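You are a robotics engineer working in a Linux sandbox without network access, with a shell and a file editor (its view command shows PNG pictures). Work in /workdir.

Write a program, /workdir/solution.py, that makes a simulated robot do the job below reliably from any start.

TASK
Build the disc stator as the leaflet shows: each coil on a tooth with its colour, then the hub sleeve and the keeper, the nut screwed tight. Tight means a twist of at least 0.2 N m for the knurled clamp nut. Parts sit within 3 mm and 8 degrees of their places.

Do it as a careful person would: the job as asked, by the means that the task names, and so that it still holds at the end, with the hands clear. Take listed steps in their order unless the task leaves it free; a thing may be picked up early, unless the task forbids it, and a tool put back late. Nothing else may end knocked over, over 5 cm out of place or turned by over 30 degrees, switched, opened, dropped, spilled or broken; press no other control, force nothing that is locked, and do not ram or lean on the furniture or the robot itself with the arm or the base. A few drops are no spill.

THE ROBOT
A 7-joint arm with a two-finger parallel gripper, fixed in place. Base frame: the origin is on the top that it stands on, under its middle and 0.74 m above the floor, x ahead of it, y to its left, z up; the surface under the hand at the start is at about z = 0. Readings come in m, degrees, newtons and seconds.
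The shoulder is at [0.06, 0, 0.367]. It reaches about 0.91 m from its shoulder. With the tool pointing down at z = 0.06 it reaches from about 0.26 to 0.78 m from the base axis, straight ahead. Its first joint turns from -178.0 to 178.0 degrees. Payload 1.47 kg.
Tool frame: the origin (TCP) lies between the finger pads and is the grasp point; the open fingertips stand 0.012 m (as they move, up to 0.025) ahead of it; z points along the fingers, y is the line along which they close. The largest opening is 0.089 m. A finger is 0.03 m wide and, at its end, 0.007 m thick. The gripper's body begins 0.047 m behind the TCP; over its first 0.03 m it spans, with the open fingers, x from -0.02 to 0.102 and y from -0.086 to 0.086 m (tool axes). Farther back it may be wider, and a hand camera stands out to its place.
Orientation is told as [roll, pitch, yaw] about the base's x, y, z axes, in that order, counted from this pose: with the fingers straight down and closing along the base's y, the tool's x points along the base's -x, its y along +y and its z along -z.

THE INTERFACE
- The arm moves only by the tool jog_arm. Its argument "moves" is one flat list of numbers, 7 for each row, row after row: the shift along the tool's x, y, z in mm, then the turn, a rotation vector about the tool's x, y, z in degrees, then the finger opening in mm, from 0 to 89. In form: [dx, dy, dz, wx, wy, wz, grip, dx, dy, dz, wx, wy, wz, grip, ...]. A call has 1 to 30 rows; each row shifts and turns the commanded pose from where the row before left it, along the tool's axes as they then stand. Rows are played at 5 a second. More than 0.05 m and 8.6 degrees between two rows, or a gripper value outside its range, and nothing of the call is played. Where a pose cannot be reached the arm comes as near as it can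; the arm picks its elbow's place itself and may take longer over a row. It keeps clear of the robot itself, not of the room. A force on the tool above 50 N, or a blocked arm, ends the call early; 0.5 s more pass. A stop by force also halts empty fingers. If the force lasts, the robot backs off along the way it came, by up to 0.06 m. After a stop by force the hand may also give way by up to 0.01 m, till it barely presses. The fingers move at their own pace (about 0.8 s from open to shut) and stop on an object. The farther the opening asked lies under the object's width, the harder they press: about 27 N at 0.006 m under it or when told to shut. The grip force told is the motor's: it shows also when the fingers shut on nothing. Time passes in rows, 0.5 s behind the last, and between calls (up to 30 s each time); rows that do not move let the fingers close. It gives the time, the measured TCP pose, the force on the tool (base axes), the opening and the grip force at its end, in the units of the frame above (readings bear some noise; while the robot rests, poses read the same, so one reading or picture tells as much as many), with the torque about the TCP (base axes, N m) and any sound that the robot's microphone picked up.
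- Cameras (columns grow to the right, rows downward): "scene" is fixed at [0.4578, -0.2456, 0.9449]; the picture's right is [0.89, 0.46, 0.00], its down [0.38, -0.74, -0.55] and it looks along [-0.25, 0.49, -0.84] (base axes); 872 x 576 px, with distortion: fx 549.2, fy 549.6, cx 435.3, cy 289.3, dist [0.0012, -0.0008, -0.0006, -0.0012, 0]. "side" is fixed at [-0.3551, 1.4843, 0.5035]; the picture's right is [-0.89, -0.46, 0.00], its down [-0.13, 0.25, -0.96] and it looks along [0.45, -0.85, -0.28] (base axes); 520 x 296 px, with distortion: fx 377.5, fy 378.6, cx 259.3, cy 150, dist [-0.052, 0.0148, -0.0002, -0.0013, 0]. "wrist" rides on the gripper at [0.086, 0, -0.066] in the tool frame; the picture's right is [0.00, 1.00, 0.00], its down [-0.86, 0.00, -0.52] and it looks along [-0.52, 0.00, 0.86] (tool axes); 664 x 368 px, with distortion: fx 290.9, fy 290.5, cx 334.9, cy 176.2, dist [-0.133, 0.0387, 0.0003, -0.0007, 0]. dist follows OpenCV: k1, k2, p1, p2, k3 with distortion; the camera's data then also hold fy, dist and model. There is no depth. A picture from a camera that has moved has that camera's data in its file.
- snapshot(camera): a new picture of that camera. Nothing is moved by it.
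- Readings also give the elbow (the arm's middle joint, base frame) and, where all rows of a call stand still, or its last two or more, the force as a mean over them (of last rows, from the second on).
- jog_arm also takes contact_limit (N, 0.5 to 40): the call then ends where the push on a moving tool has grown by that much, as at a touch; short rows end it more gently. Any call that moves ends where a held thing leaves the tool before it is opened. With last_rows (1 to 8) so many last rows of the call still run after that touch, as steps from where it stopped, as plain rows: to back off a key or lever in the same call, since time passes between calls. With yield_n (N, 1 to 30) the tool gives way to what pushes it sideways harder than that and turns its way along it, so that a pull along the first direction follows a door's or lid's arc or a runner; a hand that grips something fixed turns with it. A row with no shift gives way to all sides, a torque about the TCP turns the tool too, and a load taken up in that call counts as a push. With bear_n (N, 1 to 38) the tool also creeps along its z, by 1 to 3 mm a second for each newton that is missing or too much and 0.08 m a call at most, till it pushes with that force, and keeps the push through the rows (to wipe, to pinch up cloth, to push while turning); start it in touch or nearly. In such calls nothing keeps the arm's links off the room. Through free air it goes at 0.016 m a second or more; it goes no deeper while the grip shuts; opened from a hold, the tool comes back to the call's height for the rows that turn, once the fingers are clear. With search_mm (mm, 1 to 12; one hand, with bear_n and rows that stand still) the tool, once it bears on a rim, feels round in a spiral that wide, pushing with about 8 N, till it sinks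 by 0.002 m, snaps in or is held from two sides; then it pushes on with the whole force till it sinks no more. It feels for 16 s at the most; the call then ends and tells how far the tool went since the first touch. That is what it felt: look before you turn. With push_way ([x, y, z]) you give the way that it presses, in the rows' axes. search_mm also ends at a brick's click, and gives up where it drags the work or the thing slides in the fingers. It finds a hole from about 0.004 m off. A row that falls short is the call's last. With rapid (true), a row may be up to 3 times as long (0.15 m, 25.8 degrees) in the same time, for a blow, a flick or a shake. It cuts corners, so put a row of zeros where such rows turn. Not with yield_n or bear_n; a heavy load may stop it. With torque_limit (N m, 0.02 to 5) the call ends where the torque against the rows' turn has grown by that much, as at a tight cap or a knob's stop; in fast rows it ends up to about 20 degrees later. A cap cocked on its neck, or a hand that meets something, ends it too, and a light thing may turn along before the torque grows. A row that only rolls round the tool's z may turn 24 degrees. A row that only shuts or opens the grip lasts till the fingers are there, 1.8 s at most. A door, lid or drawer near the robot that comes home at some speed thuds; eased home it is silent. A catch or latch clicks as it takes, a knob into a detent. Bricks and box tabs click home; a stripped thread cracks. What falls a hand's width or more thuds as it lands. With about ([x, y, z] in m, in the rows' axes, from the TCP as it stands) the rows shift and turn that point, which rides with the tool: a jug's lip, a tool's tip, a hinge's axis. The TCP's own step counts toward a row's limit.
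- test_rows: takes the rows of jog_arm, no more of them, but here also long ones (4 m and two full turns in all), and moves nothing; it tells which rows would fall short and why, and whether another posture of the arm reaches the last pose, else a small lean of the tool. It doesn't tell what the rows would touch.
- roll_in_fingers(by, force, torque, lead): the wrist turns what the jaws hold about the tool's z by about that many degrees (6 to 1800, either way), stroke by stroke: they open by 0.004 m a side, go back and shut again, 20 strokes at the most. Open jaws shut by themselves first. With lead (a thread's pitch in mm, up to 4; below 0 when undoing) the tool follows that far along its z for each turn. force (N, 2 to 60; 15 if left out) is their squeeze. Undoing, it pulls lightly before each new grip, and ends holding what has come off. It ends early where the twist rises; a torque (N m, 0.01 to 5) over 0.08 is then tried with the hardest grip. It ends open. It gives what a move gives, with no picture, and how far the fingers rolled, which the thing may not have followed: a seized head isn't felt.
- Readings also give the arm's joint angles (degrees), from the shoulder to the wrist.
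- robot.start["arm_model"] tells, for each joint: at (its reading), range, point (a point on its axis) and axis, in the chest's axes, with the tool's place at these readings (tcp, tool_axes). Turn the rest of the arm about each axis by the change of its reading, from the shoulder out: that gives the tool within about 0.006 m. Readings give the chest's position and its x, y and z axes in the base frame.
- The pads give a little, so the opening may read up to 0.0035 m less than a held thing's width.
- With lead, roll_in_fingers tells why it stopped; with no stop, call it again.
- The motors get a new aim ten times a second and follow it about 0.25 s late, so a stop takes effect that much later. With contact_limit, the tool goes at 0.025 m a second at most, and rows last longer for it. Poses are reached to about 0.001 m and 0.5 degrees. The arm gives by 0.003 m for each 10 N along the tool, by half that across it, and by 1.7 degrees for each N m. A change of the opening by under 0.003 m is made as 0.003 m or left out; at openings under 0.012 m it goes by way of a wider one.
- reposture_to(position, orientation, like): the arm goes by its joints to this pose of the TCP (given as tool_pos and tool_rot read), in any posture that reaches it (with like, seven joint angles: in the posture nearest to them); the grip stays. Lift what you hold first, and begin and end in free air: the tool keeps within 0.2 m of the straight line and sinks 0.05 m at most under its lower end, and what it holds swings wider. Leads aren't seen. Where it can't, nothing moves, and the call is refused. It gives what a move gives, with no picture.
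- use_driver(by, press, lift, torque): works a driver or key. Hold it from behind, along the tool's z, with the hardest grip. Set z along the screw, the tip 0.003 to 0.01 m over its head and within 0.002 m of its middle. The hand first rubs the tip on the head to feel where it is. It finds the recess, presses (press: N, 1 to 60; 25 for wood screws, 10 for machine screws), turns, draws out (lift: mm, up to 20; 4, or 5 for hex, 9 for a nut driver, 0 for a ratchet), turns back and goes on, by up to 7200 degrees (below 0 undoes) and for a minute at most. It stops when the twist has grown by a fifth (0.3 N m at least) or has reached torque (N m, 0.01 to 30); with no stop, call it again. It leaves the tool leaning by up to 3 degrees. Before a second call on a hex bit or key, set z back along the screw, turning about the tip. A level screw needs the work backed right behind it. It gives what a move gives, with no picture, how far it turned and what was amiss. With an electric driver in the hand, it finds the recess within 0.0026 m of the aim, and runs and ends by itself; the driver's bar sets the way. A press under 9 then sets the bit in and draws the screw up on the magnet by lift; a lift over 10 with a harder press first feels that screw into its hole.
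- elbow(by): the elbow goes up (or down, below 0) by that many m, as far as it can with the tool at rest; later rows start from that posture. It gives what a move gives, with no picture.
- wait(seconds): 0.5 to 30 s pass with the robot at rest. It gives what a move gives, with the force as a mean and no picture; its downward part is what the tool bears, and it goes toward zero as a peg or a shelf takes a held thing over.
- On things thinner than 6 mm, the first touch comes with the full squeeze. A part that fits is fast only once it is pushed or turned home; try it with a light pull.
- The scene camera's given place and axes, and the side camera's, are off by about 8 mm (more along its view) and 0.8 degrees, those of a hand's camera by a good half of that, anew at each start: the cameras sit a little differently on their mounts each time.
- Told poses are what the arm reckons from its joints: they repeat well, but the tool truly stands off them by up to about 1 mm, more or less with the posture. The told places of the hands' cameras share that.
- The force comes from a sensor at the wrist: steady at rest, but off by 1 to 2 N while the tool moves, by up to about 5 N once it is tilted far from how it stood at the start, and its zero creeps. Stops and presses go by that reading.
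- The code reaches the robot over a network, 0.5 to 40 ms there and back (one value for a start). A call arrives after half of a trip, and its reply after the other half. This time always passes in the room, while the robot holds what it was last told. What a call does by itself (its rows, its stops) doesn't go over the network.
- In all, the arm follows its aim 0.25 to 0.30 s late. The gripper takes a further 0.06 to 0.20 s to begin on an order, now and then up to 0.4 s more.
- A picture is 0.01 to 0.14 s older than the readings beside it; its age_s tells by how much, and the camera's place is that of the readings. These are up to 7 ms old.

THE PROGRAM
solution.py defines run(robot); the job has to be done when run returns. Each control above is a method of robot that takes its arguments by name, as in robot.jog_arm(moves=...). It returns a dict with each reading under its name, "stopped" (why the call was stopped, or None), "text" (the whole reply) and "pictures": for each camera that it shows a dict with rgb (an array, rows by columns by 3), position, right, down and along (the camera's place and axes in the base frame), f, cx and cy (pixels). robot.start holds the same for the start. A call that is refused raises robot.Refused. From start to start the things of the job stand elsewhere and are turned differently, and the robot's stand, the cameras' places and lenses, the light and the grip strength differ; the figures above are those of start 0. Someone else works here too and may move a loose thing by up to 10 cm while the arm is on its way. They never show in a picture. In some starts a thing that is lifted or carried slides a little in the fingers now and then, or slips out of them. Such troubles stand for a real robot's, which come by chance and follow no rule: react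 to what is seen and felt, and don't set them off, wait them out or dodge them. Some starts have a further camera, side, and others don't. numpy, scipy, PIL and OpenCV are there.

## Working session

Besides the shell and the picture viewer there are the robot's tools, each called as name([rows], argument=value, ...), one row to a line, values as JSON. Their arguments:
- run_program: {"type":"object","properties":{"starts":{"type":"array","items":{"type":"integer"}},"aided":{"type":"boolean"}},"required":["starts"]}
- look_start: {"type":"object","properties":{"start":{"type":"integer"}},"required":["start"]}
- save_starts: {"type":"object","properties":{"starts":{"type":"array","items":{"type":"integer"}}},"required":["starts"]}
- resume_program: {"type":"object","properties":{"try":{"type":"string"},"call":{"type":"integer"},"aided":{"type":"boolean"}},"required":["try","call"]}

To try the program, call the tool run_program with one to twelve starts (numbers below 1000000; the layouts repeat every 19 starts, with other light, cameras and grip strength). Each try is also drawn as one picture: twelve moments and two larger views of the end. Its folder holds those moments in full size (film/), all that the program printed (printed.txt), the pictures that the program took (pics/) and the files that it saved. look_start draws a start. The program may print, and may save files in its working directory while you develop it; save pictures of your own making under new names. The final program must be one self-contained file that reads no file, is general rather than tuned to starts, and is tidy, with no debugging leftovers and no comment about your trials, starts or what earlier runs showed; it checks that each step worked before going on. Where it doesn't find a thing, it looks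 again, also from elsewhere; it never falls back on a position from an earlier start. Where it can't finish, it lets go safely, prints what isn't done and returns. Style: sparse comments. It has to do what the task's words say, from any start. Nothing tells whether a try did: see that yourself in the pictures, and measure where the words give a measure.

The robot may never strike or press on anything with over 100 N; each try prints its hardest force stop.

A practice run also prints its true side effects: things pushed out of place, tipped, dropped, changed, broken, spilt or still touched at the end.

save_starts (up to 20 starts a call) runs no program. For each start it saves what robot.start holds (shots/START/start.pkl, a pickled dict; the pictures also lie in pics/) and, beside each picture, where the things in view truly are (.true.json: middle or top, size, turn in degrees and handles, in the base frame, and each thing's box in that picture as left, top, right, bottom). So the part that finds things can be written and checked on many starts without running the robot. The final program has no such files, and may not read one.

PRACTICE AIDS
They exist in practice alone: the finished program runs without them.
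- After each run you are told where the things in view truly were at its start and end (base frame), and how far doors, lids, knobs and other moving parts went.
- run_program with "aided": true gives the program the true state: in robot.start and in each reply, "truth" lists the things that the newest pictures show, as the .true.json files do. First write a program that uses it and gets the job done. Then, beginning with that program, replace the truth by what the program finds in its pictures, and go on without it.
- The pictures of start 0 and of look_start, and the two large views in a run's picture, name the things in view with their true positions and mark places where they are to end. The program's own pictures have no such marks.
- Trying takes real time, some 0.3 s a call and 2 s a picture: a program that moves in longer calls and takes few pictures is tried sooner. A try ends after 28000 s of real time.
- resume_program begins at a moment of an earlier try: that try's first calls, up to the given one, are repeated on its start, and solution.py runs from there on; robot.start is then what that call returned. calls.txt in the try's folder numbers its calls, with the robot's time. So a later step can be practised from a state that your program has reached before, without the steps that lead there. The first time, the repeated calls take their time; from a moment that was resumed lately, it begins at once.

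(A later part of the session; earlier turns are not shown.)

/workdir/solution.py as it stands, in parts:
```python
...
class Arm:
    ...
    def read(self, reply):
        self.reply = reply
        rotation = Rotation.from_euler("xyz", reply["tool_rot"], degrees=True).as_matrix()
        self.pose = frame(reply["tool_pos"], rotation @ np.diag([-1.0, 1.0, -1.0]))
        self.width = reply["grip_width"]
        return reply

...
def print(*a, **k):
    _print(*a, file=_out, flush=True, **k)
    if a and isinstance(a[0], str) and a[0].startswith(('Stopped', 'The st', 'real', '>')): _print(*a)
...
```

run_program(starts=[204,1022,1023,1025,1026,1027,205,206,207], aided=true)

```text
start 204: the program ran to its end; ended at 522 s after 423 calls; force stops 0; side effects: none; picture: runs/029_start204/film.png
truly, at the start (base frame, m): toothed stator disc middle [0.446, -0.26, 0.029], turned 163.0 degrees; red coil middle [0.241, -0.281, 0.01], turned -166.0 degrees; yellow coil middle [0.6, -0.145, 0.01], turned -151.0 degrees; blue coil middle [0.484, -0.104, 0.01], turned 4.0 degrees; red coil middle [0.632, -0.336, 0.01], turned 68.0 degrees; yellow coil middle [0.178, -0.174, 0.01], turned -48.0 degrees; blue coil middle [0.704, -0.23, 0.01], turned -8.0 degrees; red coil middle [0.214, -0.037, 0.01], turned 123.0 degrees; yellow coil middle [0.162, 0.071, 0.01], turned 32.0 degrees; blue coil middle [0.685, -0.016, 0.01], turned 47.0 degrees; hub sleeve middle [0.85, -0.107, 0.01], turned -168.0 degrees; coil keeper middle [0.036, -0.183, 0.009], turned -134.0 degrees; knurled clamp nut middle [0.794, -0.228, 0.008], turned -169.0 degrees; leaflet middle [0.423, 0.127, 0.133], turned -2.0 degrees
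truly, at the end (base frame, m): toothed stator disc middle [0.446, -0.26, 0.029], turned 163.0 degrees; red coil middle [0.389, -0.274, 0.022], turned -166.0 degrees; yellow coil middle [0.411, -0.308, 0.022], turned -126.0 degrees; blue coil middle [0.496, -0.228, 0.022], turned 33.0 degrees; red coil middle [0.464, -0.204, 0.022], turned 73.0 degrees; yellow coil middle [0.505, -0.266, 0.022], turned -7.0 degrees; blue coil middle [0.45, -0.319, 0.022], turned -86.0 degrees; red coil middle [0.486, -0.303, 0.022], turned -47.0 degrees; yellow coil middle [0.423, -0.205, 0.022], turned 113.0 degrees; blue coil middle [0.394, -0.233, 0.022], turned 153.0 degrees; hub sleeve middle [0.447, -0.26, 0.022], turned 154.0 degrees; coil keeper middle [0.447, -0.26, 0.041], turned -71.0 degrees; knurled clamp nut middle [0.446, -0.26, 0.058], turned -46.0 degrees; leaflet middle [0.423, 0.127, 0.133], turned -2.0 degrees
> drag [0.163 0.06  0.041] [ 0.04  -0.069  0.   ] [36. -7. 49.] -1.0 -0.0023 [-0.2, 0.6, 0.8]
The stator is built and the nut is tight.
real 566 s, cpu 40 s

start 1022: the program ran to its end; ended at 1233 s after 886 calls; force stops 0; side effects: none; picture: runs/029_start1022/film.png
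truly, at the start (base frame, m): toothed stator disc middle [0.35, 0.085, 0.029], turned -67.0 degrees; red coil middle [0.156, 0.123, 0.01], turned 35.0 degrees; yellow coil middle [0.602, 0.176, 0.01], turned 55.0 degrees; blue coil middle [0.203, 0.365, 0.01], turned 150.0 degrees; red coil middle [0.571, 0.262, 0.01], turned -36.0 degrees; yellow coil middle [0.236, 0.264, 0.01], turned -115.0 degrees; blue coil middle [0.694, 0.059, 0.01], turned -178.0 degrees; red coil middle [-0.127, 0.281, 0.01], turned 51.0 degrees; yellow coil middle [0.107, 0.37, 0.01], turned -160.0 degrees; blue coil middle [0.369, 0.251, 0.01], turned 113.0 degrees; hub sleeve middle [0.742, 0.147, 0.01], turned -66.0 degrees; coil keeper middle [0.057, 0.248, 0.009], turned -32.0 degrees; knurled clamp nut middle [0.408, 0.37, 0.008], turned -5.0 degrees; leaflet middle [0.268, 0.536, 0.133], turned 3.0 degrees
truly, at the end (base frame, m): toothed stator disc middle [0.35, 0.085, 0.029], turned -67.0 degrees; red coil middle [0.357, 0.143, 0.022], turned 83.0 degrees; yellow coil middle [0.318, 0.134, 0.022], turned 123.0 degrees; blue coil middle [0.393, 0.125, 0.022], turned 42.0 degrees; red coil middle [0.397, 0.049, 0.022], turned -37.0 degrees; yellow coil middle [0.322, 0.032, 0.022], turned -117.0 degrees; blue coil middle [0.363, 0.027, 0.022], turned -78.0 degrees; red coil middle [0.295, 0.062, 0.022], turned -157.0 degrees; yellow coil middle [0.408, 0.088, 0.022], turned 3.0 degrees; blue coil middle [0.293, 0.103, 0.022], turned 163.0 degrees; hub sleeve middle [0.35, 0.085, 0.022], turned 34.0 degrees; coil keeper middle [0.349, 0.084, 0.041], turned -122.0 degrees; knurled clamp nut middle [0.35, 0.085, 0.058], turned 95.0 degrees
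> DROP sleeve r 0.000 [([0.37, 0.077, 0.026], 90)] 275.6
> fallen sleeve 0.92 [0.37  0.076 0.027] 86 300.3
> fallen sleeve 0.91 [0.37  0.077 0.026] 88 340.3
> drag [0.378 0.081 0.062] [-0.013 -0.022  0.   ] [-27.   6.  26.] 19.6 0.0054 [1.0, -0.1, 0.3]
> fallen sleeve 0.88 [0.364 0.069 0.026] 86 385.8
> fallen sleeve 0.43 [0.368 0.138 0.049] 50 404.8
> fallen sleeve -0.62 [-0.282 -0.39   0.02 ] 53 481.0
> fallen sleeve -0.69 [-0.252 -0.447  0.033] 52 500.7
> fallen sleeve 0.90 [0.364 0.068 0.027] 84 527.1
> drag [0.373 0.065 0.063] [-0.022 -0.012  0.   ] [-0. 18. 26.] 19.4 0.0041 [0.6, -0.6, 1.1]
> fallen sleeve 0.89 [0.361 0.067 0.027] 84 580.4
> drag [0.374 0.066 0.062] [-0.022 -0.012  0.   ] [-3.  9. 26.] 19.4 0.0042 [1.0, 0.1, 0.5]
> fallen sleeve 0.90 [0.359 0.062 0.027] 84 624.2
> fallen sleeve 0.46 [0.368 0.136 0.049] 50 643.5
> fallen sleeve 0.54 [0.301 0.071 0.062] 52 742.4
> fallen sleeve 0.89 [0.358 0.062 0.027] 82 768.1
> fallen sleeve 0.53 [0.359 0.134 0.062] 56 804.1
> drag [0.356 0.06  0.064] [-0.025  0.     0.   ] [ -6. -21.  16.] 19.5 0.0037 [1.8, -0.3, 0.8]
> fallen sleeve 0.83 [0.347 0.064 0.029] 38 850.2
> DROP keeper r 0.071 [([0.286, 0.191, 0.015], 8)] 909.3
> fallen keeper 0.79 [0.286 0.191 0.016] 7 947.3
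> DROP nut r 0.000 [([0.379, 0.131, 0.042], 15)] 993.0
> fallen nut 0.91 [0.378 0.132 0.041] 9 1019.0
The stator is built and the nut is tight.
real 1165 s, cpu 241 s

start 1023: the program ran to its end; ended at 635 s after 508 calls; force stops 0; side effects: none; picture: runs/029_start1023/film.png
truly, at the start (base frame, m): toothed stator disc middle [0.453, -0.064, 0.029], turned -45.0 degrees; red coil middle [0.35, 0.023, 0.01], turned 47.0 degrees; yellow coil middle [0.363, -0.182, 0.01], turned 18.0 degrees; blue coil middle [0.25, 0.113, 0.01], turned 37.0 degrees; red coil middle [0.467, -0.381, 0.01], turned -163.0 degrees; yellow coil middle [0.492, 0.078, 0.01], turned -57.0 degrees; blue coil middle [0.761, -0.301, 0.01], turned -19.0 degrees; red coil middle [0.329, 0.174, 0.01], turned -25.0 degrees; yellow coil middle [0.442, 0.133, 0.01], turned 122.0 degrees; blue coil middle [0.468, -0.233, 0.01], turned -26.0 degrees; hub sleeve middle [0.54, -0.176, 0.01], turned 94.0 degrees; coil keeper middle [0.199, 0.256, 0.009], turned 136.0 degrees; knurled clamp nut middle [0.619, -0.136, 0.008], turned -127.0 degrees; leaflet middle [0.661, 0.123, 0.133], turned -44.0 degrees
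truly, at the end (base frame, m): toothed stator disc middle [0.452, -0.064, 0.029], turned -46.0 degrees; red coil middle [0.438, -0.007, 0.022], turned 104.0 degrees; yellow coil middle [0.404, -0.029, 0.022], turned 144.0 degrees; blue coil middle [0.485, -0.112, 0.022], turned -55.0 degrees; red coil middle [0.509, -0.08, 0.022], turned -16.0 degrees; yellow coil middle [0.446, -0.123, 0.022], turned -96.0 degrees; blue coil middle [0.393, -0.069, 0.022], turned -175.0 degrees; red coil middle [0.41, -0.105, 0.022], turned -135.0 degrees; yellow coil middle [0.506, -0.039, 0.022], turned 25.0 degrees; blue coil middle [0.478, -0.011, 0.022], turned 64.0 degrees; hub sleeve middle [0.452, -0.063, 0.022], turned 108.0 degrees; coil keeper middle [0.452, -0.063, 0.041], turned 74.0 degrees; knurled clamp nut middle [0.452, -0.064, 0.058], turned 19.0 degrees; leaflet middle [0.661, 0.123, 0.133], turned -44.0 degrees
> DROP yellow r 0.058 [] 197.1
> DROP yellow r 0.089 [] 236.1
> DROP sleeve r 0.001 [([0.497, -0.103, 0.045], 12)] 364.9
> fallen sleeve 0.94 [ 0.498 -0.103  0.044] 8 388.8
> DROP nut r 0.103 [] 457.1
The stator is built and the nut is tight.
real 696 s, cpu 61 s

start 1025: the program ran to its end; ended at 759 s after 575 calls; force stops 0; side effects: none; picture: runs/029_start1025/film.png
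truly, at the start (base frame, m): toothed stator disc middle [0.236, -0.207, 0.029], turned -88.0 degrees; red coil middle [0.069, -0.167, 0.01], turned -65.0 degrees; yellow coil middle [0.368, -0.623, 0.01], turned 38.0 degrees; blue coil middle [0.335, 0.02, 0.01], turned 1.0 degrees; red coil middle [0.307, -0.393, 0.01], turned 151.0 degrees; yellow coil middle [0.36, 0.122, 0.01], turned 144.0 degrees; blue coil middle [0.255, -0.581, 0.01], turned 179.0 degrees; red coil middle [0.344, 0.218, 0.01], turned 64.0 degrees; yellow coil middle [0.186, -0.065, 0.01], turned -21.0 degrees; blue coil middle [0.051, -0.536, 0.01], turned 167.0 degrees; hub sleeve middle [0.379, -0.289, 0.01], turned 168.0 degrees; coil keeper middle [0.217, 0.099, 0.009], turned -98.0 degrees; knurled clamp nut middle [0.216, -0.363, 0.008], turned -77.0 degrees
truly, at the end (base frame, m): toothed stator disc middle [0.235, -0.204, 0.029], turned -86.0 degrees; red coil middle [0.268, -0.253, 0.022], turned -57.0 degrees; yellow coil middle [0.221, -0.146, 0.022], turned 103.0 degrees; blue coil middle [0.289, -0.181, 0.022], turned 23.0 degrees; red coil middle [0.176, -0.208, 0.022], turned -177.0 degrees; yellow coil middle [0.291, -0.22, 0.022], turned -16.0 degrees; blue coil middle [0.188, -0.169, 0.022], turned 143.0 degrees; red coil middle [0.261, -0.151, 0.022], turned 64.0 degrees; yellow coil middle [0.192, -0.244, 0.022], turned -137.0 degrees; blue coil middle [0.229, -0.263, 0.022], turned -97.0 degrees; hub sleeve middle [0.235, -0.205, 0.022], turned 171.0 degrees; coil keeper middle [0.235, -0.205, 0.041], turned 151.0 degrees; knurled clamp nut middle [0.235, -0.204, 0.058], turned 88.0 degrees; leaflet middle [0.515, -0.183, 0.133], turned -88.0 degrees
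> DROP red r 0.111 [] 167.7
> DROP sleeve r 0.114 [] 416.3
> DROP keeper r 0.069 [([0.317, -0.116, 0.025], 23)] 484.3
> fallen keeper 0.87 [ 0.317 -0.115  0.026] 22 508.9
> DROP nut r 0.035 [] 559.6
> DROP nut r 0.139 [] 570.1
The stator is built and the nut is tight.
real 787 s, cpu 67 s

start 1026: the program ran to its end; ended at 640 s after 505 calls; force stops 0; side effects: none; picture: runs/029_start1026/film.png
truly, at the start (base frame, m): toothed stator disc middle [0.246, 0.348, 0.029], turned -87.0 degrees; red coil middle [0.39, 0.32, 0.01], turned 77.0 degrees; yellow coil middle [0.205, 0.095, 0.01], turned -10.0 degrees; blue coil middle [0.349, 0.689, 0.01], turned -115.0 degrees; red coil middle [0.413, -0.057, 0.01], turned 116.0 degrees; yellow coil middle [0.398, 0.43, 0.01], turned -74.0 degrees; blue coil middle [0.301, -0.082, 0.01], turned 164.0 degrees; red coil middle [0.477, 0.669, 0.01], turned 13.0 degrees; yellow coil middle [0.2, 0.56, 0.01], turned 26.0 degrees; blue coil middle [0.089, 0.255, 0.01], turned 131.0 degrees; hub sleeve middle [0.43, 0.033, 0.01], turned -113.0 degrees; coil keeper middle [0.383, 0.561, 0.009], turned -57.0 degrees; knurled clamp nut middle [0.287, 0.217, 0.008], turned 84.0 degrees; leaflet middle [0.578, 0.27, 0.133], turned -90.0 degrees
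truly, at the end (base frame, m): toothed stator disc middle [0.248, 0.345, 0.029], turned -88.0 degrees; red coil middle [0.28, 0.295, 0.022], turned -58.0 degrees; yellow coil middle [0.236, 0.403, 0.022], turned 104.0 degrees; blue coil middle [0.24, 0.286, 0.022], turned -98.0 degrees; red coil middle [0.189, 0.343, 0.022], turned -178.0 degrees; yellow coil middle [0.305, 0.326, 0.022], turned -18.0 degrees; blue coil middle [0.202, 0.382, 0.022], turned 142.0 degrees; red coil middle [0.276, 0.396, 0.022], turned 62.0 degrees; yellow coil middle [0.204, 0.305, 0.022], turned -138.0 degrees; blue coil middle [0.303, 0.366, 0.022], turned 22.0 degrees; hub sleeve middle [0.248, 0.344, 0.022], turned 57.0 degrees; coil keeper middle [0.249, 0.344, 0.041], turned -45.0 degrees; knurled clamp nut middle [0.248, 0.345, 0.058], turned -120.0 degrees; leaflet middle [0.578, 0.27, 0.133], turned -90.0 degrees
> DROP red r 0.130 [] 73.6
> fallen red 0.88 [0.277 0.397 0.024] 1 191.3
> DROP sleeve r 0.071 [] 333.3
> DROP keeper r 0.027 [([0.275, 0.384, 0.045], 0)] 378.1
> fallen keeper 0.78 [0.275 0.385 0.045] 0 408.7
> DROP nut r 0.134 [] 456.4
> DROP nut r 0.140 [] 466.7
The stator is built and the nut is tight.
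real 676 s, cpu 56 s

start 1027: the program ran to its end; ended at 811 s after 604 calls; force stops 0; side effects: none; picture: runs/029_start1027/film.png
truly, at the start (base frame, m): toothed stator disc middle [0.405, 0.155, 0.029], turned -99.0 degrees; red coil middle [0.171, 0.256, 0.01], turned 71.0 degrees; yellow coil middle [0.715, 0.375, 0.01], turned -23.0 degrees; blue coil middle [0.316, 0.364, 0.01], turned -171.0 degrees; red coil middle [0.405, 0.369, 0.01], turned -151.0 degrees; yellow coil middle [0.254, 0.218, 0.01], turned 174.0 degrees; blue coil middle [0.689, 0.15, 0.01], turned -88.0 degrees; red coil middle [0.097, 0.357, 0.01], turned 166.0 degrees; yellow coil middle [0.029, 0.46, 0.01], turned 100.0 degrees; blue coil middle [0.593, 0.257, 0.01], turned -151.0 degrees; hub sleeve middle [0.523, 0.442, 0.01], turned 60.0 degrees; coil keeper middle [-0.072, 0.247, 0.009], turned -23.0 degrees; knurled clamp nut middle [0.548, 0.34, 0.008], turned -28.0 degrees; leaflet middle [0.358, 0.599, 0.133], turned 3.0 degrees
truly, at the end (base frame, m): toothed stator disc middle [0.405, 0.155, 0.029], turned -99.0 degrees; red coil middle [0.441, 0.201, 0.022], turned 52.0 degrees; yellow coil middle [0.354, 0.125, 0.022], turned -148.0 degrees; blue coil middle [0.366, 0.2, 0.022], turned 132.0 degrees; red coil middle [0.427, 0.101, 0.022], turned -69.0 degrees; yellow coil middle [0.404, 0.214, 0.022], turned 91.0 degrees; blue coil middle [0.386, 0.099, 0.022], turned -108.0 degrees; red coil middle [0.347, 0.165, 0.022], turned 171.0 degrees; yellow coil middle [0.456, 0.127, 0.022], turned -28.0 degrees; blue coil middle [0.463, 0.167, 0.022], turned 11.0 degrees; hub sleeve middle [0.405, 0.155, 0.022], turned 25.0 degrees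; coil keeper middle [0.405, 0.156, 0.041], turned -129.0 degrees; knurled clamp nut middle [0.405, 0.155, 0.058], turned 105.0 degrees
> DROP red r 0.144 [] 99.5
> DROP sleeve r 0.001 [] 312.3
> fallen sleeve 0.71 [0.405 0.156 0.022] 1 338.0
> fallen sleeve 0.49 [0.417 0.192 0.066] 54 358.2
> fallen sleeve 0.47 [0.454 0.192 0.05 ] 60 377.9
> fallen sleeve 0.71 [0.404 0.155 0.021] 1 454.9
> fallen sleeve -0.61 [-0.088 -0.527  0.064] 50 489.0
> DROP keeper r 0.000 [([0.359, 0.185, 0.045], 0)] 548.3
> fallen keeper 0.69 [0.359 0.185 0.046] 1 573.4
> DROP nut r 0.037 [] 621.8
The stator is built and the nut is tight.
real 851 s, cpu 110 s

start 205: the program ran to its end; ended at 510 s after 377 calls; force stops 0; side effects: none; picture: runs/029_start205/film.png
truly, at the start (base frame, m): toothed stator disc middle [0.35, 0.085, 0.029], turned -67.0 degrees; red coil middle [0.156, 0.123, 0.01], turned 35.0 degrees; yellow coil middle [0.602, 0.176, 0.01], turned 55.0 degrees; blue coil middle [0.203, 0.365, 0.01], turned 150.0 degrees; red coil middle [0.571, 0.262, 0.01], turned -36.0 degrees; yellow coil middle [0.236, 0.264, 0.01], turned -115.0 degrees; blue coil middle [0.694, 0.059, 0.01], turned -178.0 degrees; red coil middle [-0.127, 0.281, 0.01], turned 51.0 degrees; yellow coil middle [0.106, 0.371, 0.01], turned -160.0 degrees; blue coil middle [0.369, 0.251, 0.01], turned 113.0 degrees; hub sleeve middle [0.742, 0.147, 0.01], turned -66.0 degrees; coil keeper middle [0.057, 0.248, 0.009], turned -32.0 degrees; knurled clamp nut middle [0.408, 0.37, 0.008], turned -5.0 degrees; leaflet middle [0.268, 0.536, 0.133], turned 3.0 degrees
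truly, at the end (base frame, m): toothed stator disc middle [0.349, 0.084, 0.029], turned -67.0 degrees; red coil middle [0.357, 0.143, 0.022], turned 83.0 degrees; yellow coil middle [0.317, 0.134, 0.022], turned 124.0 degrees; blue coil middle [0.392, 0.124, 0.022], turned 43.0 degrees; red coil middle [0.396, 0.049, 0.022], turned -36.0 degrees; yellow coil middle [0.323, 0.032, 0.022], turned -117.0 degrees; blue coil middle [0.363, 0.026, 0.022], turned -77.0 degrees; red coil middle [0.295, 0.06, 0.022], turned -156.0 degrees; yellow coil middle [0.409, 0.088, 0.022], turned 3.0 degrees; blue coil middle [0.292, 0.101, 0.022], turned 163.0 degrees; hub sleeve middle [0.35, 0.084, 0.022], turned -62.0 degrees; coil keeper middle [0.35, 0.084, 0.041], turned -109.0 degrees; knurled clamp nut middle [0.349, 0.084, 0.058], turned 90.0 degrees
The stator is built and the nut is tight.
real 557 s, cpu 39 s

start 206: the program ran to its end; ended at 545 s after 403 calls; force stops 0; side effects: none; picture: runs/029_start206/film.png
truly, at the start (base frame, m): toothed stator disc middle [0.453, -0.064, 0.029], turned -45.0 degrees; red coil middle [0.35, 0.023, 0.01], turned 47.0 degrees; yellow coil middle [0.363, -0.182, 0.01], turned 18.0 degrees; blue coil middle [0.25, 0.113, 0.01], turned 37.0 degrees; red coil middle [0.467, -0.381, 0.01], turned -163.0 degrees; yellow coil middle [0.492, 0.078, 0.01], turned -57.0 degrees; blue coil middle [0.761, -0.301, 0.01], turned -19.0 degrees; red coil middle [0.329, 0.174, 0.01], turned -25.0 degrees; yellow coil middle [0.442, 0.133, 0.01], turned 122.0 degrees; blue coil middle [0.468, -0.233, 0.01], turned -26.0 degrees; hub sleeve middle [0.54, -0.176, 0.01], turned 94.0 degrees; coil keeper middle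 [0.199, 0.256, 0.009], turned 136.0 degrees; knurled clamp nut middle [0.619, -0.136, 0.008], turned -127.0 degrees; leaflet middle [0.661, 0.123, 0.133], turned -44.0 degrees
truly, at the end (base frame, m): toothed stator disc middle [0.453, -0.064, 0.029], turned -45.0 degrees; red coil middle [0.437, -0.006, 0.022], turned 105.0 degrees; yellow coil middle [0.506, -0.039, 0.022], turned 25.0 degrees; blue coil middle [0.487, -0.112, 0.022], turned -55.0 degrees; red coil middle [0.51, -0.079, 0.022], turned -15.0 degrees; yellow coil middle [0.448, -0.122, 0.022], turned -95.0 degrees; blue coil middle [0.394, -0.069, 0.022], turned -175.0 degrees; red coil middle [0.411, -0.105, 0.022], turned -135.0 degrees; yellow coil middle [0.405, -0.03, 0.022], turned 145.0 degrees; blue coil middle [0.478, -0.011, 0.022], turned 65.0 degrees; hub sleeve middle [0.453, -0.063, 0.022], turned 116.0 degrees; coil keeper middle [0.453, -0.064, 0.041], turned 70.0 degrees; knurled clamp nut middle [0.453, -0.064, 0.058], turned 15.0 degrees; leaflet middle [0.661, 0.123, 0.133], turned -44.0 degrees
The stator is built and the nut is tight.
real 588 s, cpu 46 s

start 207: the program ran to its end; ended at 622 s after 452 calls; force stops 0; side effects: none; picture: runs/029_start207/film.png
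truly, at the start (base frame, m): toothed stator disc middle [0.393, -0.019, 0.029], turned -44.0 degrees; red coil middle [0.522, 0.087, 0.01], turned 21.0 degrees; yellow coil middle [0.772, -0.015, 0.01], turned -124.0 degrees; blue coil middle [0.293, 0.352, 0.01], turned -136.0 degrees; red coil middle [0.333, -0.195, 0.01], turned 70.0 degrees; yellow coil middle [0.32, 0.115, 0.01], turned -95.0 degrees; blue coil middle [0.779, -0.12, 0.01], turned -171.0 degrees; red coil middle [0.26, 0.232, 0.01], turned 149.0 degrees; yellow coil middle [0.441, 0.159, 0.01], turned 7.0 degrees; blue coil middle [0.509, -0.18, 0.01], turned -11.0 degrees; hub sleeve middle [0.537, -0.301, 0.01], turned -161.0 degrees; coil keeper middle [0.194, 0.077, 0.009], turned -69.0 degrees; knurled clamp nut middle [0.681, -0.08, 0.008], turned -169.0 degrees; leaflet middle [0.596, 0.219, 0.133], turned -44.0 degrees
truly, at the end (base frame, m): toothed stator disc middle [0.391, -0.019, 0.029], turned -44.0 degrees; red coil middle [0.351, -0.062, 0.022], turned -133.0 degrees; yellow coil middle [0.444, 0.007, 0.022], turned 27.0 degrees; blue coil middle [0.426, -0.066, 0.022], turned -53.0 degrees; red coil middle [0.374, 0.038, 0.022], turned 106.0 degrees; yellow coil middle [0.387, -0.079, 0.022], turned -93.0 degrees; blue coil middle [0.332, -0.026, 0.022], turned -173.0 degrees; red coil middle [0.449, -0.034, 0.022], turned -13.0 degrees; yellow coil middle [0.342, 0.014, 0.022], turned 148.0 degrees; blue coil middle [0.414, 0.035, 0.022], turned 67.0 degrees; hub sleeve middle [0.392, -0.019, 0.022], turned -131.0 degrees; coil keeper middle [0.391, -0.019, 0.041], turned -117.0 degrees; knurled clamp nut middle [0.391, -0.019, 0.058], turned -38.0 degrees; leaflet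 middle [0.596, 0.219, 0.133], turned -44.0 degrees
The stator is built and the nut is tight.
real 693 s, cpu 51 s
```

```bash
cd /workdir/runs; for r in 029_*; do echo == $r; f=$(find $r -name dev.txt); grep -h "pull\|TROUBLE\|no route\|^cal" $f | cut -c1-110 | head -14; grep "limit" $f | tail -4 | cut -c1-170; done; cat 029_start205/printed.txt; ls 029_start205
```

```text
== 029_start1022
cal 6 [ -1.1  -0.3 -13.3  -8.4   2.4   3. ] 0.19 [0.3496 0.0851 0.048 ] ybrybrybr
  TROUBLE the sleeve part slipped out of the fingers 275.6
  TROUBLE the fingers met something at the sleeve part 312.7
  TROUBLE the sleeve part offers no grip 357.6
  TROUBLE the sleeve part offers no grip 546.8
  TROUBLE the sleeve part offers no grip 596.8
  TROUBLE the sleeve part offers no grip 821.0
  TROUBLE the keeper part slipped out of the fingers 909.3
  TROUBLE the keeper part has gone 919.1
  TROUBLE the nut part slipped out of the fingers 993.0
  pull 3.7 -5.3
  grip 23.7 [3.3, 1.6, 0.4] limit 0.32 -8 [1.5, 0.9, 1.2] 0.05 
  grip 24.0 [0.9, 0.7, 1.4] limit 0.32 -8 [2.2, 1.0, 0.2] 0.13 
  grip 24.1 [2.8, 0.8, 0.5] limit 0.27 -8 [1.5, 0.4, 0.8] 0.15 
  grip 24.1 [1.2, 0.4, 0.4] limit 0.24 -86 [0.5, 0.4, 0.3] -0.03 stopped in row 3: the torque grew by the amount as
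== 029_start1023
cal 10 [ 3.1 -2.9  2.6  0.5  1.6  1.3] 0.28 [ 0.4528 -0.0635  0.4361] ybrybrybr
  TROUBLE the yellow part slipped out of the fingers 197.1
  TROUBLE the yellow part slipped out of the fingers 236.1
  TROUBLE the sleeve part slipped out of the fingers 364.9
  TROUBLE the nut part slipped out of the fingers 457.1
  TROUBLE the nut part is not where it was 461.7
  pull 4.2 -4.2
  grip 28.0 [-0.2, 0.5, 0.3] limit 0.15 -40 [-0.2, 0.2, 0.1] -0.02 stopped in row 7: the torque grew by the amount as
  grip 27.9 [-0.9, 0.6, 1.5] limit 0.32 -82 [-0.3, 0.2, 0.6] -0.01 stopped in row 3: the torque grew by the amount as
  grip 27.9 [-1.7, 0.1, 1.0] limit 0.32 -35 [0.0, 0.4, 0.2] 0.0 stopped in row 19: the torque grew by the amount a
  grip 27.9 [-2.2, -0.4, 1.6] limit 0.27 -83 [-0.4, -0.1, -0.1] -0.05 stopped in row 3: the torque grew by the amount as
== 029_start1025
cal 5 [  2.3   4.6 -11.2  -8.4  -0.5   1.8] 0.18 [ 0.2363 -0.2069  0.3925] brybrybry
  TROUBLE the red part slipped out of the fingers 167.7
  TROUBLE the sleeve part slipped out of the fingers 416.3
  TROUBLE the keeper part slipped out of the fingers 484.3
  TROUBLE the nut part slipped out of the fingers 559.6
  TROUBLE the nut part slipped out of the fingers 570.1
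  pull 2.3 -6.9
  grip 22.2 [-1.3, 1.8, 0.1] limit 0.15 -40 [-1.4, 0.9, 0.7] -0.13 stopped in row 7: the torque grew by the amount as
  grip 21.7 [-2.5, 1.6, 2.7] limit 0.32 -8 [-1.5, -1.3, 1.1] 0.1 
  grip 21.9 [-3.7, 0.9, 2.2] limit 0.32 -8 [-2.3, -0.9, 2.4] 0.15 
  grip 21.8 [-2.3, 0.5, 0.1] limit 0.27 -77 [-2.3, 0.4, 0.6] -0.04 stopped in row 5: the torque grew by the amount as
== 029_start1026
cal 10 [-2.6 -2.4  5.1 -0.3 -2.5 -4.9] 0.22 [0.247  0.3488 0.4079] brybrybry
  TROUBLE the red part slipped out of the fingers 73.6
  TROUBLE the red part is not on its seat 167.5
  TROUBLE the sleeve part slipped out of the fingers 333.3
  TROUBLE the keeper part slipped out of the fingers 378.1
  TROUBLE the nut part slipped out of the fingers 456.4
  TROUBLE the nut part slipped out of the fingers 466.7
  pull 3.1 -4.8
  grip 27.9 [0.6, -0.4, 0.4] limit 0.15 -41 [0.8, 0.0, 0.6] -0.1 stopped in row 7: the torque grew by the amount as
  grip 27.7 [-0.1, -1.6, 0.4] limit 0.32 -74 [-0.2, 0.0, 0.5] -0.12 stopped in row 6: the torque grew by the amount as
  grip 27.7 [0.5, -0.7, 1.0] limit 0.32 -73 [-0.1, 0.5, 0.5] -0.08 stopped in row 6: the torque grew by the amount as
  grip 28.2 [0.6, -1.2, 2.3] limit 0.27 -73 [0.5, -0.4, 0.5] -0.11 stopped in row 6: the torque grew by the amount as
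== 029_start1027
cal 11 [ 3.3 -0.1 -0.5 -1.7 -5.5 -4.2] 0.38 [0.4047 0.1549 0.1971] brybrybry
  TROUBLE the red part is not where it was 88.5
  TROUBLE the red part slipped out of the fingers 99.5
  TROUBLE the sleeve part slipped out of the fingers 312.3
  TROUBLE the keeper part slipped out of the fingers 548.3
  TROUBLE the nut part slipped out of the fingers 621.8
  pull 3.3 -5.8
  grip 28.3 [-0.4, -0.4, 0.1] limit 0.15 -36 [-1.4, 0.2, 0.7] -0.13 stopped in row 7: the torque grew by the amount as
  grip 28.0 [0.1, -0.1, 0.4] limit 0.32 -67 [-0.3, -0.1, 0.3] -0.1 stopped in row 8: the torque grew by the amount as
  grip 27.9 [-1.3, -0.8, 2.1] limit 0.32 -8 [-3.5, 0.9, 1.0] 0.08 
  grip 27.5 [0.8, 0.5, -0.1] limit 0.27 -44 [-0.1, -0.1, 0.2] 0.0 stopped in row 16: the torque grew by the amount a
== 029_start204
cal 11 [-1.6 -6.6  5.7  0.1  7.4  0.2] 0.32 [ 0.4463 -0.2608  0.5781] brybrybry
  TROUBLE the red part is not where it was 111.6
  TROUBLE the yellow part offers no grip 189.2
  pull 3.0 -4.7
  grip 28.2 [0.7, 0.0, 0.5] limit 0.15 -44 [-0.1, 0.8, 0.8] -0.09 stopped in row 7: the torque grew by the amount as
  grip 28.0 [1.8, -0.5, 0.2] limit 0.32 -63 [1.0, 0.1, 0.6] -0.09 stopped in row 9: the torque grew by the amount as
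  grip 27.6 [1.6, -0.3, 0.7] limit 0.32 -85 [0.2, -0.4, 0.3] -0.07 stopped in row 3: the torque grew by the amount as
  grip 28.4 [0.9, -0.3, 0.0] limit 0.27 -85 [0.2, -0.2, 0.5] -0.07 stopped in row 3: the torque grew by the amount as
== 029_start205
cal 9 [-0.9  3.2 -3.7 -0.6  3.6  4.5] 0.22 [0.3495 0.0851 0.0483] ybrybrybr
  pull 3.3 -6.1
  grip 27.2 [-1.2, 0.2, 1.3] limit 0.15 -42 [0.0, -0.3, 0.3] -0.08 stopped in row 7: the torque grew by the amount as
  grip 28.1 [-0.2, 0.7, 0.6] limit 0.32 -80 [-0.1, 0.0, 0.4] -0.08 stopped in row 4: the torque grew by the amount as
  grip 28.1 [0.9, 0.7, 0.2] limit 0.32 -83 [0.0, 0.0, 0.6] -0.11 stopped in row 3: the torque grew by the amount as
  grip 27.6 [0.0, 0.2, 0.1] limit 0.27 -84 [0.0, -0.1, 0.2] -0.13 stopped in row 3: the torque grew by the amount as
== 029_start206
cal 11 [-4.2  1.2 -2.2 -6.3 13.2  2.2] 0.26 [ 0.4521 -0.0638  0.4353] ybrybrybr
  pull 2.8 -4.5
  grip 28.0 [0.1, -0.1, 0.0] limit 0.15 -42 [-0.4, -0.6, 0.7] -0.14 stopped in row 7: the torque grew by the amount as
  grip 27.8 [0.9, -0.5, 0.1] limit 0.32 -8 [-0.2, -0.3, 0.0] 0.3 
  grip 27.7 [-1.0, -0.1, -0.2] limit 0.32 -77 [-0.1, 0.2, -0.1] -0.06 stopped in row 5: the torque grew by the amount as
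  grip 28.0 [-1.4, 0.0, 1.0] limit 0.27 -79 [-0.5, 0.1, 0.5] -0.03 stopped in row 4: the torque grew by the amount as
== 029_start207
cal 10 [ 0.4 -0.5  4.1 -4.2  1.9  3. ] 0.24 [ 0.3933 -0.0189  0.4564] ybrybrybr
  TROUBLE the blue part slipped out of the fingers 325.7
  TROUBLE the blue part slipped out of the fingers 335.1
  TROUBLE the keeper part slipped out of the fingers 404.4
  TROUBLE the nut part has gone 430.7
  pull 3.2 -6.1
  grip 27.6 [-2.6, -0.5, 0.8] limit 0.15 -42 [-1.3, -0.7, 0.2] -0.12 stopped in row 7: the torque grew by the amount as
  grip 27.4 [-3.0, -0.8, 0.7] limit 0.32 -65 [-0.9, -1.0, 0.1] -0.08 stopped in row 10: the torque grew by the amount a
  grip 28.2 [-2.9, -1.2, 3.0] limit 0.32 -84 [-1.0, -0.8, 0.2] -0.12 stopped in row 3: the torque grew by the amount as
  grip 28.1 [-2.8, -0.7, 2.3] limit 0.27 -85 [-1.2, -0.1, -0.2] -0.12 stopped in row 3: the torque grew by the amount as
The stator is built and the nut is tight.
real 557 s, cpu 39 s
calls.txt
dev.txt
film
film.png
log.pkl
pics
printed.txt
solution.py
```

View /workdir/runs/029_start207/film.png

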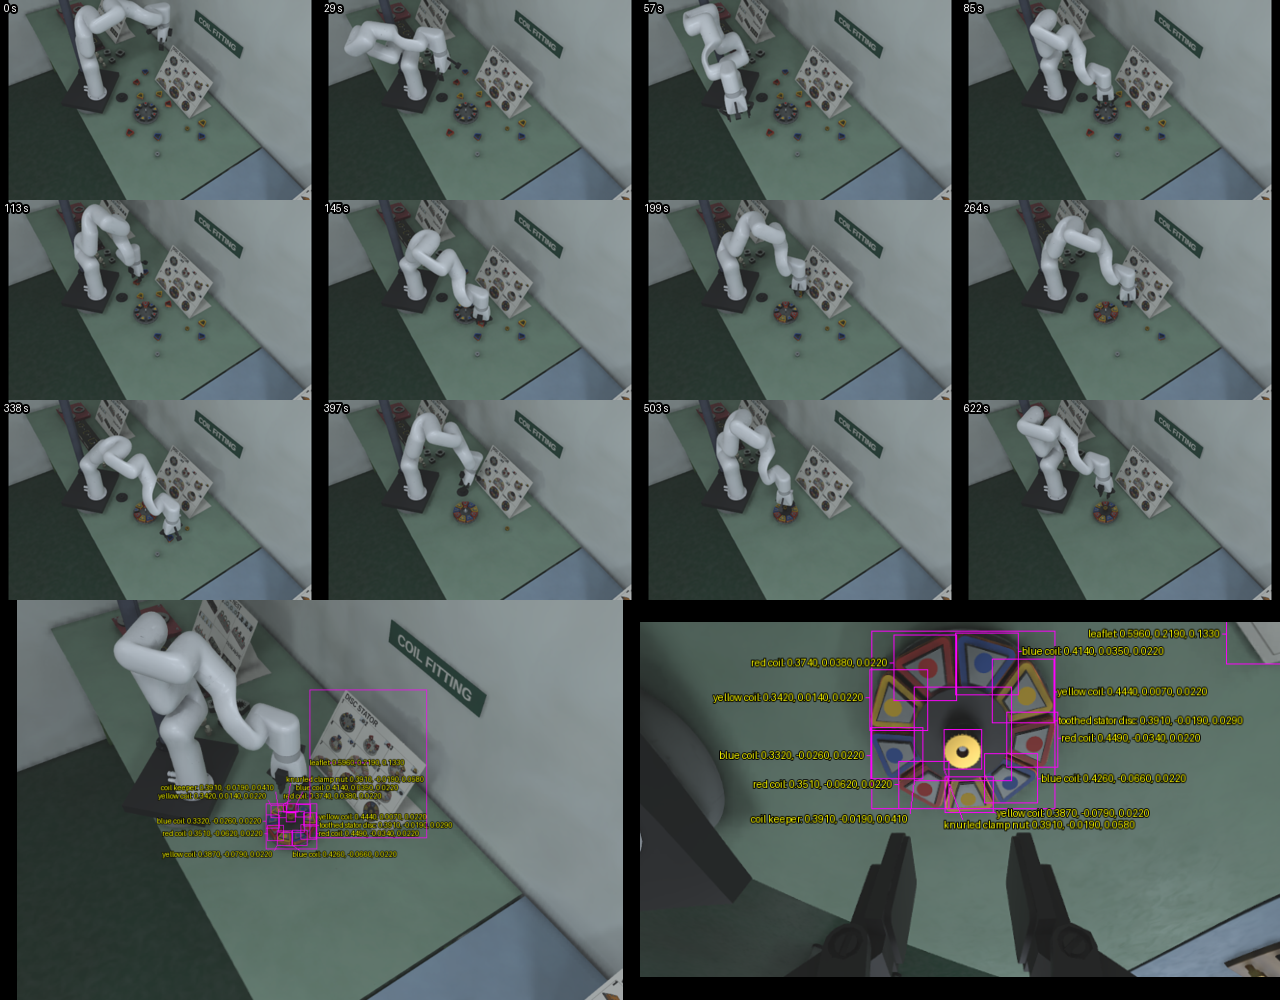

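```bash
cd /workdir/dev; cat > final.sh <<'EOF'
#!/bin/bash
cd /workdir/src; cat [a-g]_*.py | grep -v '# DEV$' > ${1:-../solution.py}; python3 -m py_compile ${1:-../solution.py} && wc -l ${1:-../solution.py}
EOF
chmod +x final.sh; ./final.sh /tmp/final.py; cat > lint.py <<'EOF'
import ast,sys,collections
s=open(sys.argv[1]).read(); t=ast.parse(s)
for i,l in enumerate(s.split('\n'),1):
    if len(l)>120: print('long',i,len(l),l.strip()[:60])
names=collections.Counter(n.id for n in ast.walk(t) if isinstance(n,ast.Name) and isinstance(n.ctx,ast.Load))
attrs=collections.Counter(n.attr for n in ast.walk(t) if isinstance(n,ast.Attribute) and isinstance(n.ctx,ast.Load))
for n in ast.walk(t):
    if isinstance(n,(ast.FunctionDef,ast.ClassDef)) and not names[n.name] and not attrs[n.name] and not n.name.startswith('__'): print('unused def',n.name)
    if isinstance(n,ast.alias) and not names[(n.asname or n.name)]: print('unused import',n.name)
    if isinstance(n,ast.Attribute) and isinstance(n.ctx,ast.Store) and not attrs[n.attr]: print('unused attr',n.attr)
    if isinstance(n,ast.FunctionDef):
        loads={x.id for x in ast.walk(n) if isinstance(x,ast.Name) and isinstance(x.ctx,ast.Load)}
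        st={x.id for x in ast.walk(n) if isinstance(x,ast.Name) and isinstance(x.ctx,ast.Store)}|{a.arg for a in n.args.args}
        u=st-loads-{'_','self'}
        if u: print('unused local',n.name,u)
for n in t.body:
    if isinstance(n,ast.Assign):
        for x in ast.walk(n):
            if isinstance(x,ast.Name) and isinstance(x.ctx,ast.Store) and not names[x.id]: print('unused const',x.id)
EOF
python3 lint.py /tmp/final.py; grep -n "print(" /tmp/final.py
```

```text
1932 /tmp/final.py
long 374 126 self.read(self.robot.reposture_to(position=self.pose[:3, 3].
long 505 121 return [[circle(kind.face, COLLAR_HEIGHT, 40)], [circle(COLL
long 622 123 slopes = np.array([misfit(view, edges, guess @ nudge(six + s
long 714 121 "edge": [face(ring(kind.bore, z, 16), 2.0) for z, _ in ends]
long 940 121 known = [(MISLEADS[part.kind.name], place(part.pose, outline
long 1015 122 bearing, reach = (first[..., i] + np.linspace(0.03, 0.97, 16
long 1092 126 result.append(Grasp(pose, width, 1.3 + 60 * (width - kind.wi
long 1146 168 return 120 * max(0.012 - room, 0) + 1000 * max(0.003 - room,
long 1211 122 poses = pose_at([[bearing + shift, *stand, 0, 0, 0] for shif
long 1300 121 if abs(bearing) > rad(135) or self.room.table[self.room.inde
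long 1438 122 if norm(error[:2, 3]) < 0.003 and error[2, 3] < (0.012 if ki
long 1488 125 room = self.room.clearance(poses, hand(grasp.width + 0.008, 
long 1496 122 return any(apart(pose, other) < 0.012 and norm(as_six(invers
long 1624 122 slid = max((attempt(x, z, SLID) for x in (0, -0.005, 0.005) 
long 1647 129 self.room.disc = max(turns, key=lambda disc: self.likeness(v
long 1698 126 right, wrong = (fit(view, contours(view, NUT, pose), pose, G
long 1741 125 for pose in sorted((seat @ pose for pose in poses), key=lamb
long 1817 121 if (abs(middle) + half < MAX_TWIST and self.room.clearance(p
long 1848 123 stopped = arm.screw(0.0 if stage else NUT_PITCH * angle / (2
unused def run
1928:        print(f"Stopped: {trouble}. Not done: {', '.join(left + ['tightening the nut'])}.")
1930:        print("The stator is built and the nut is tight.")
```

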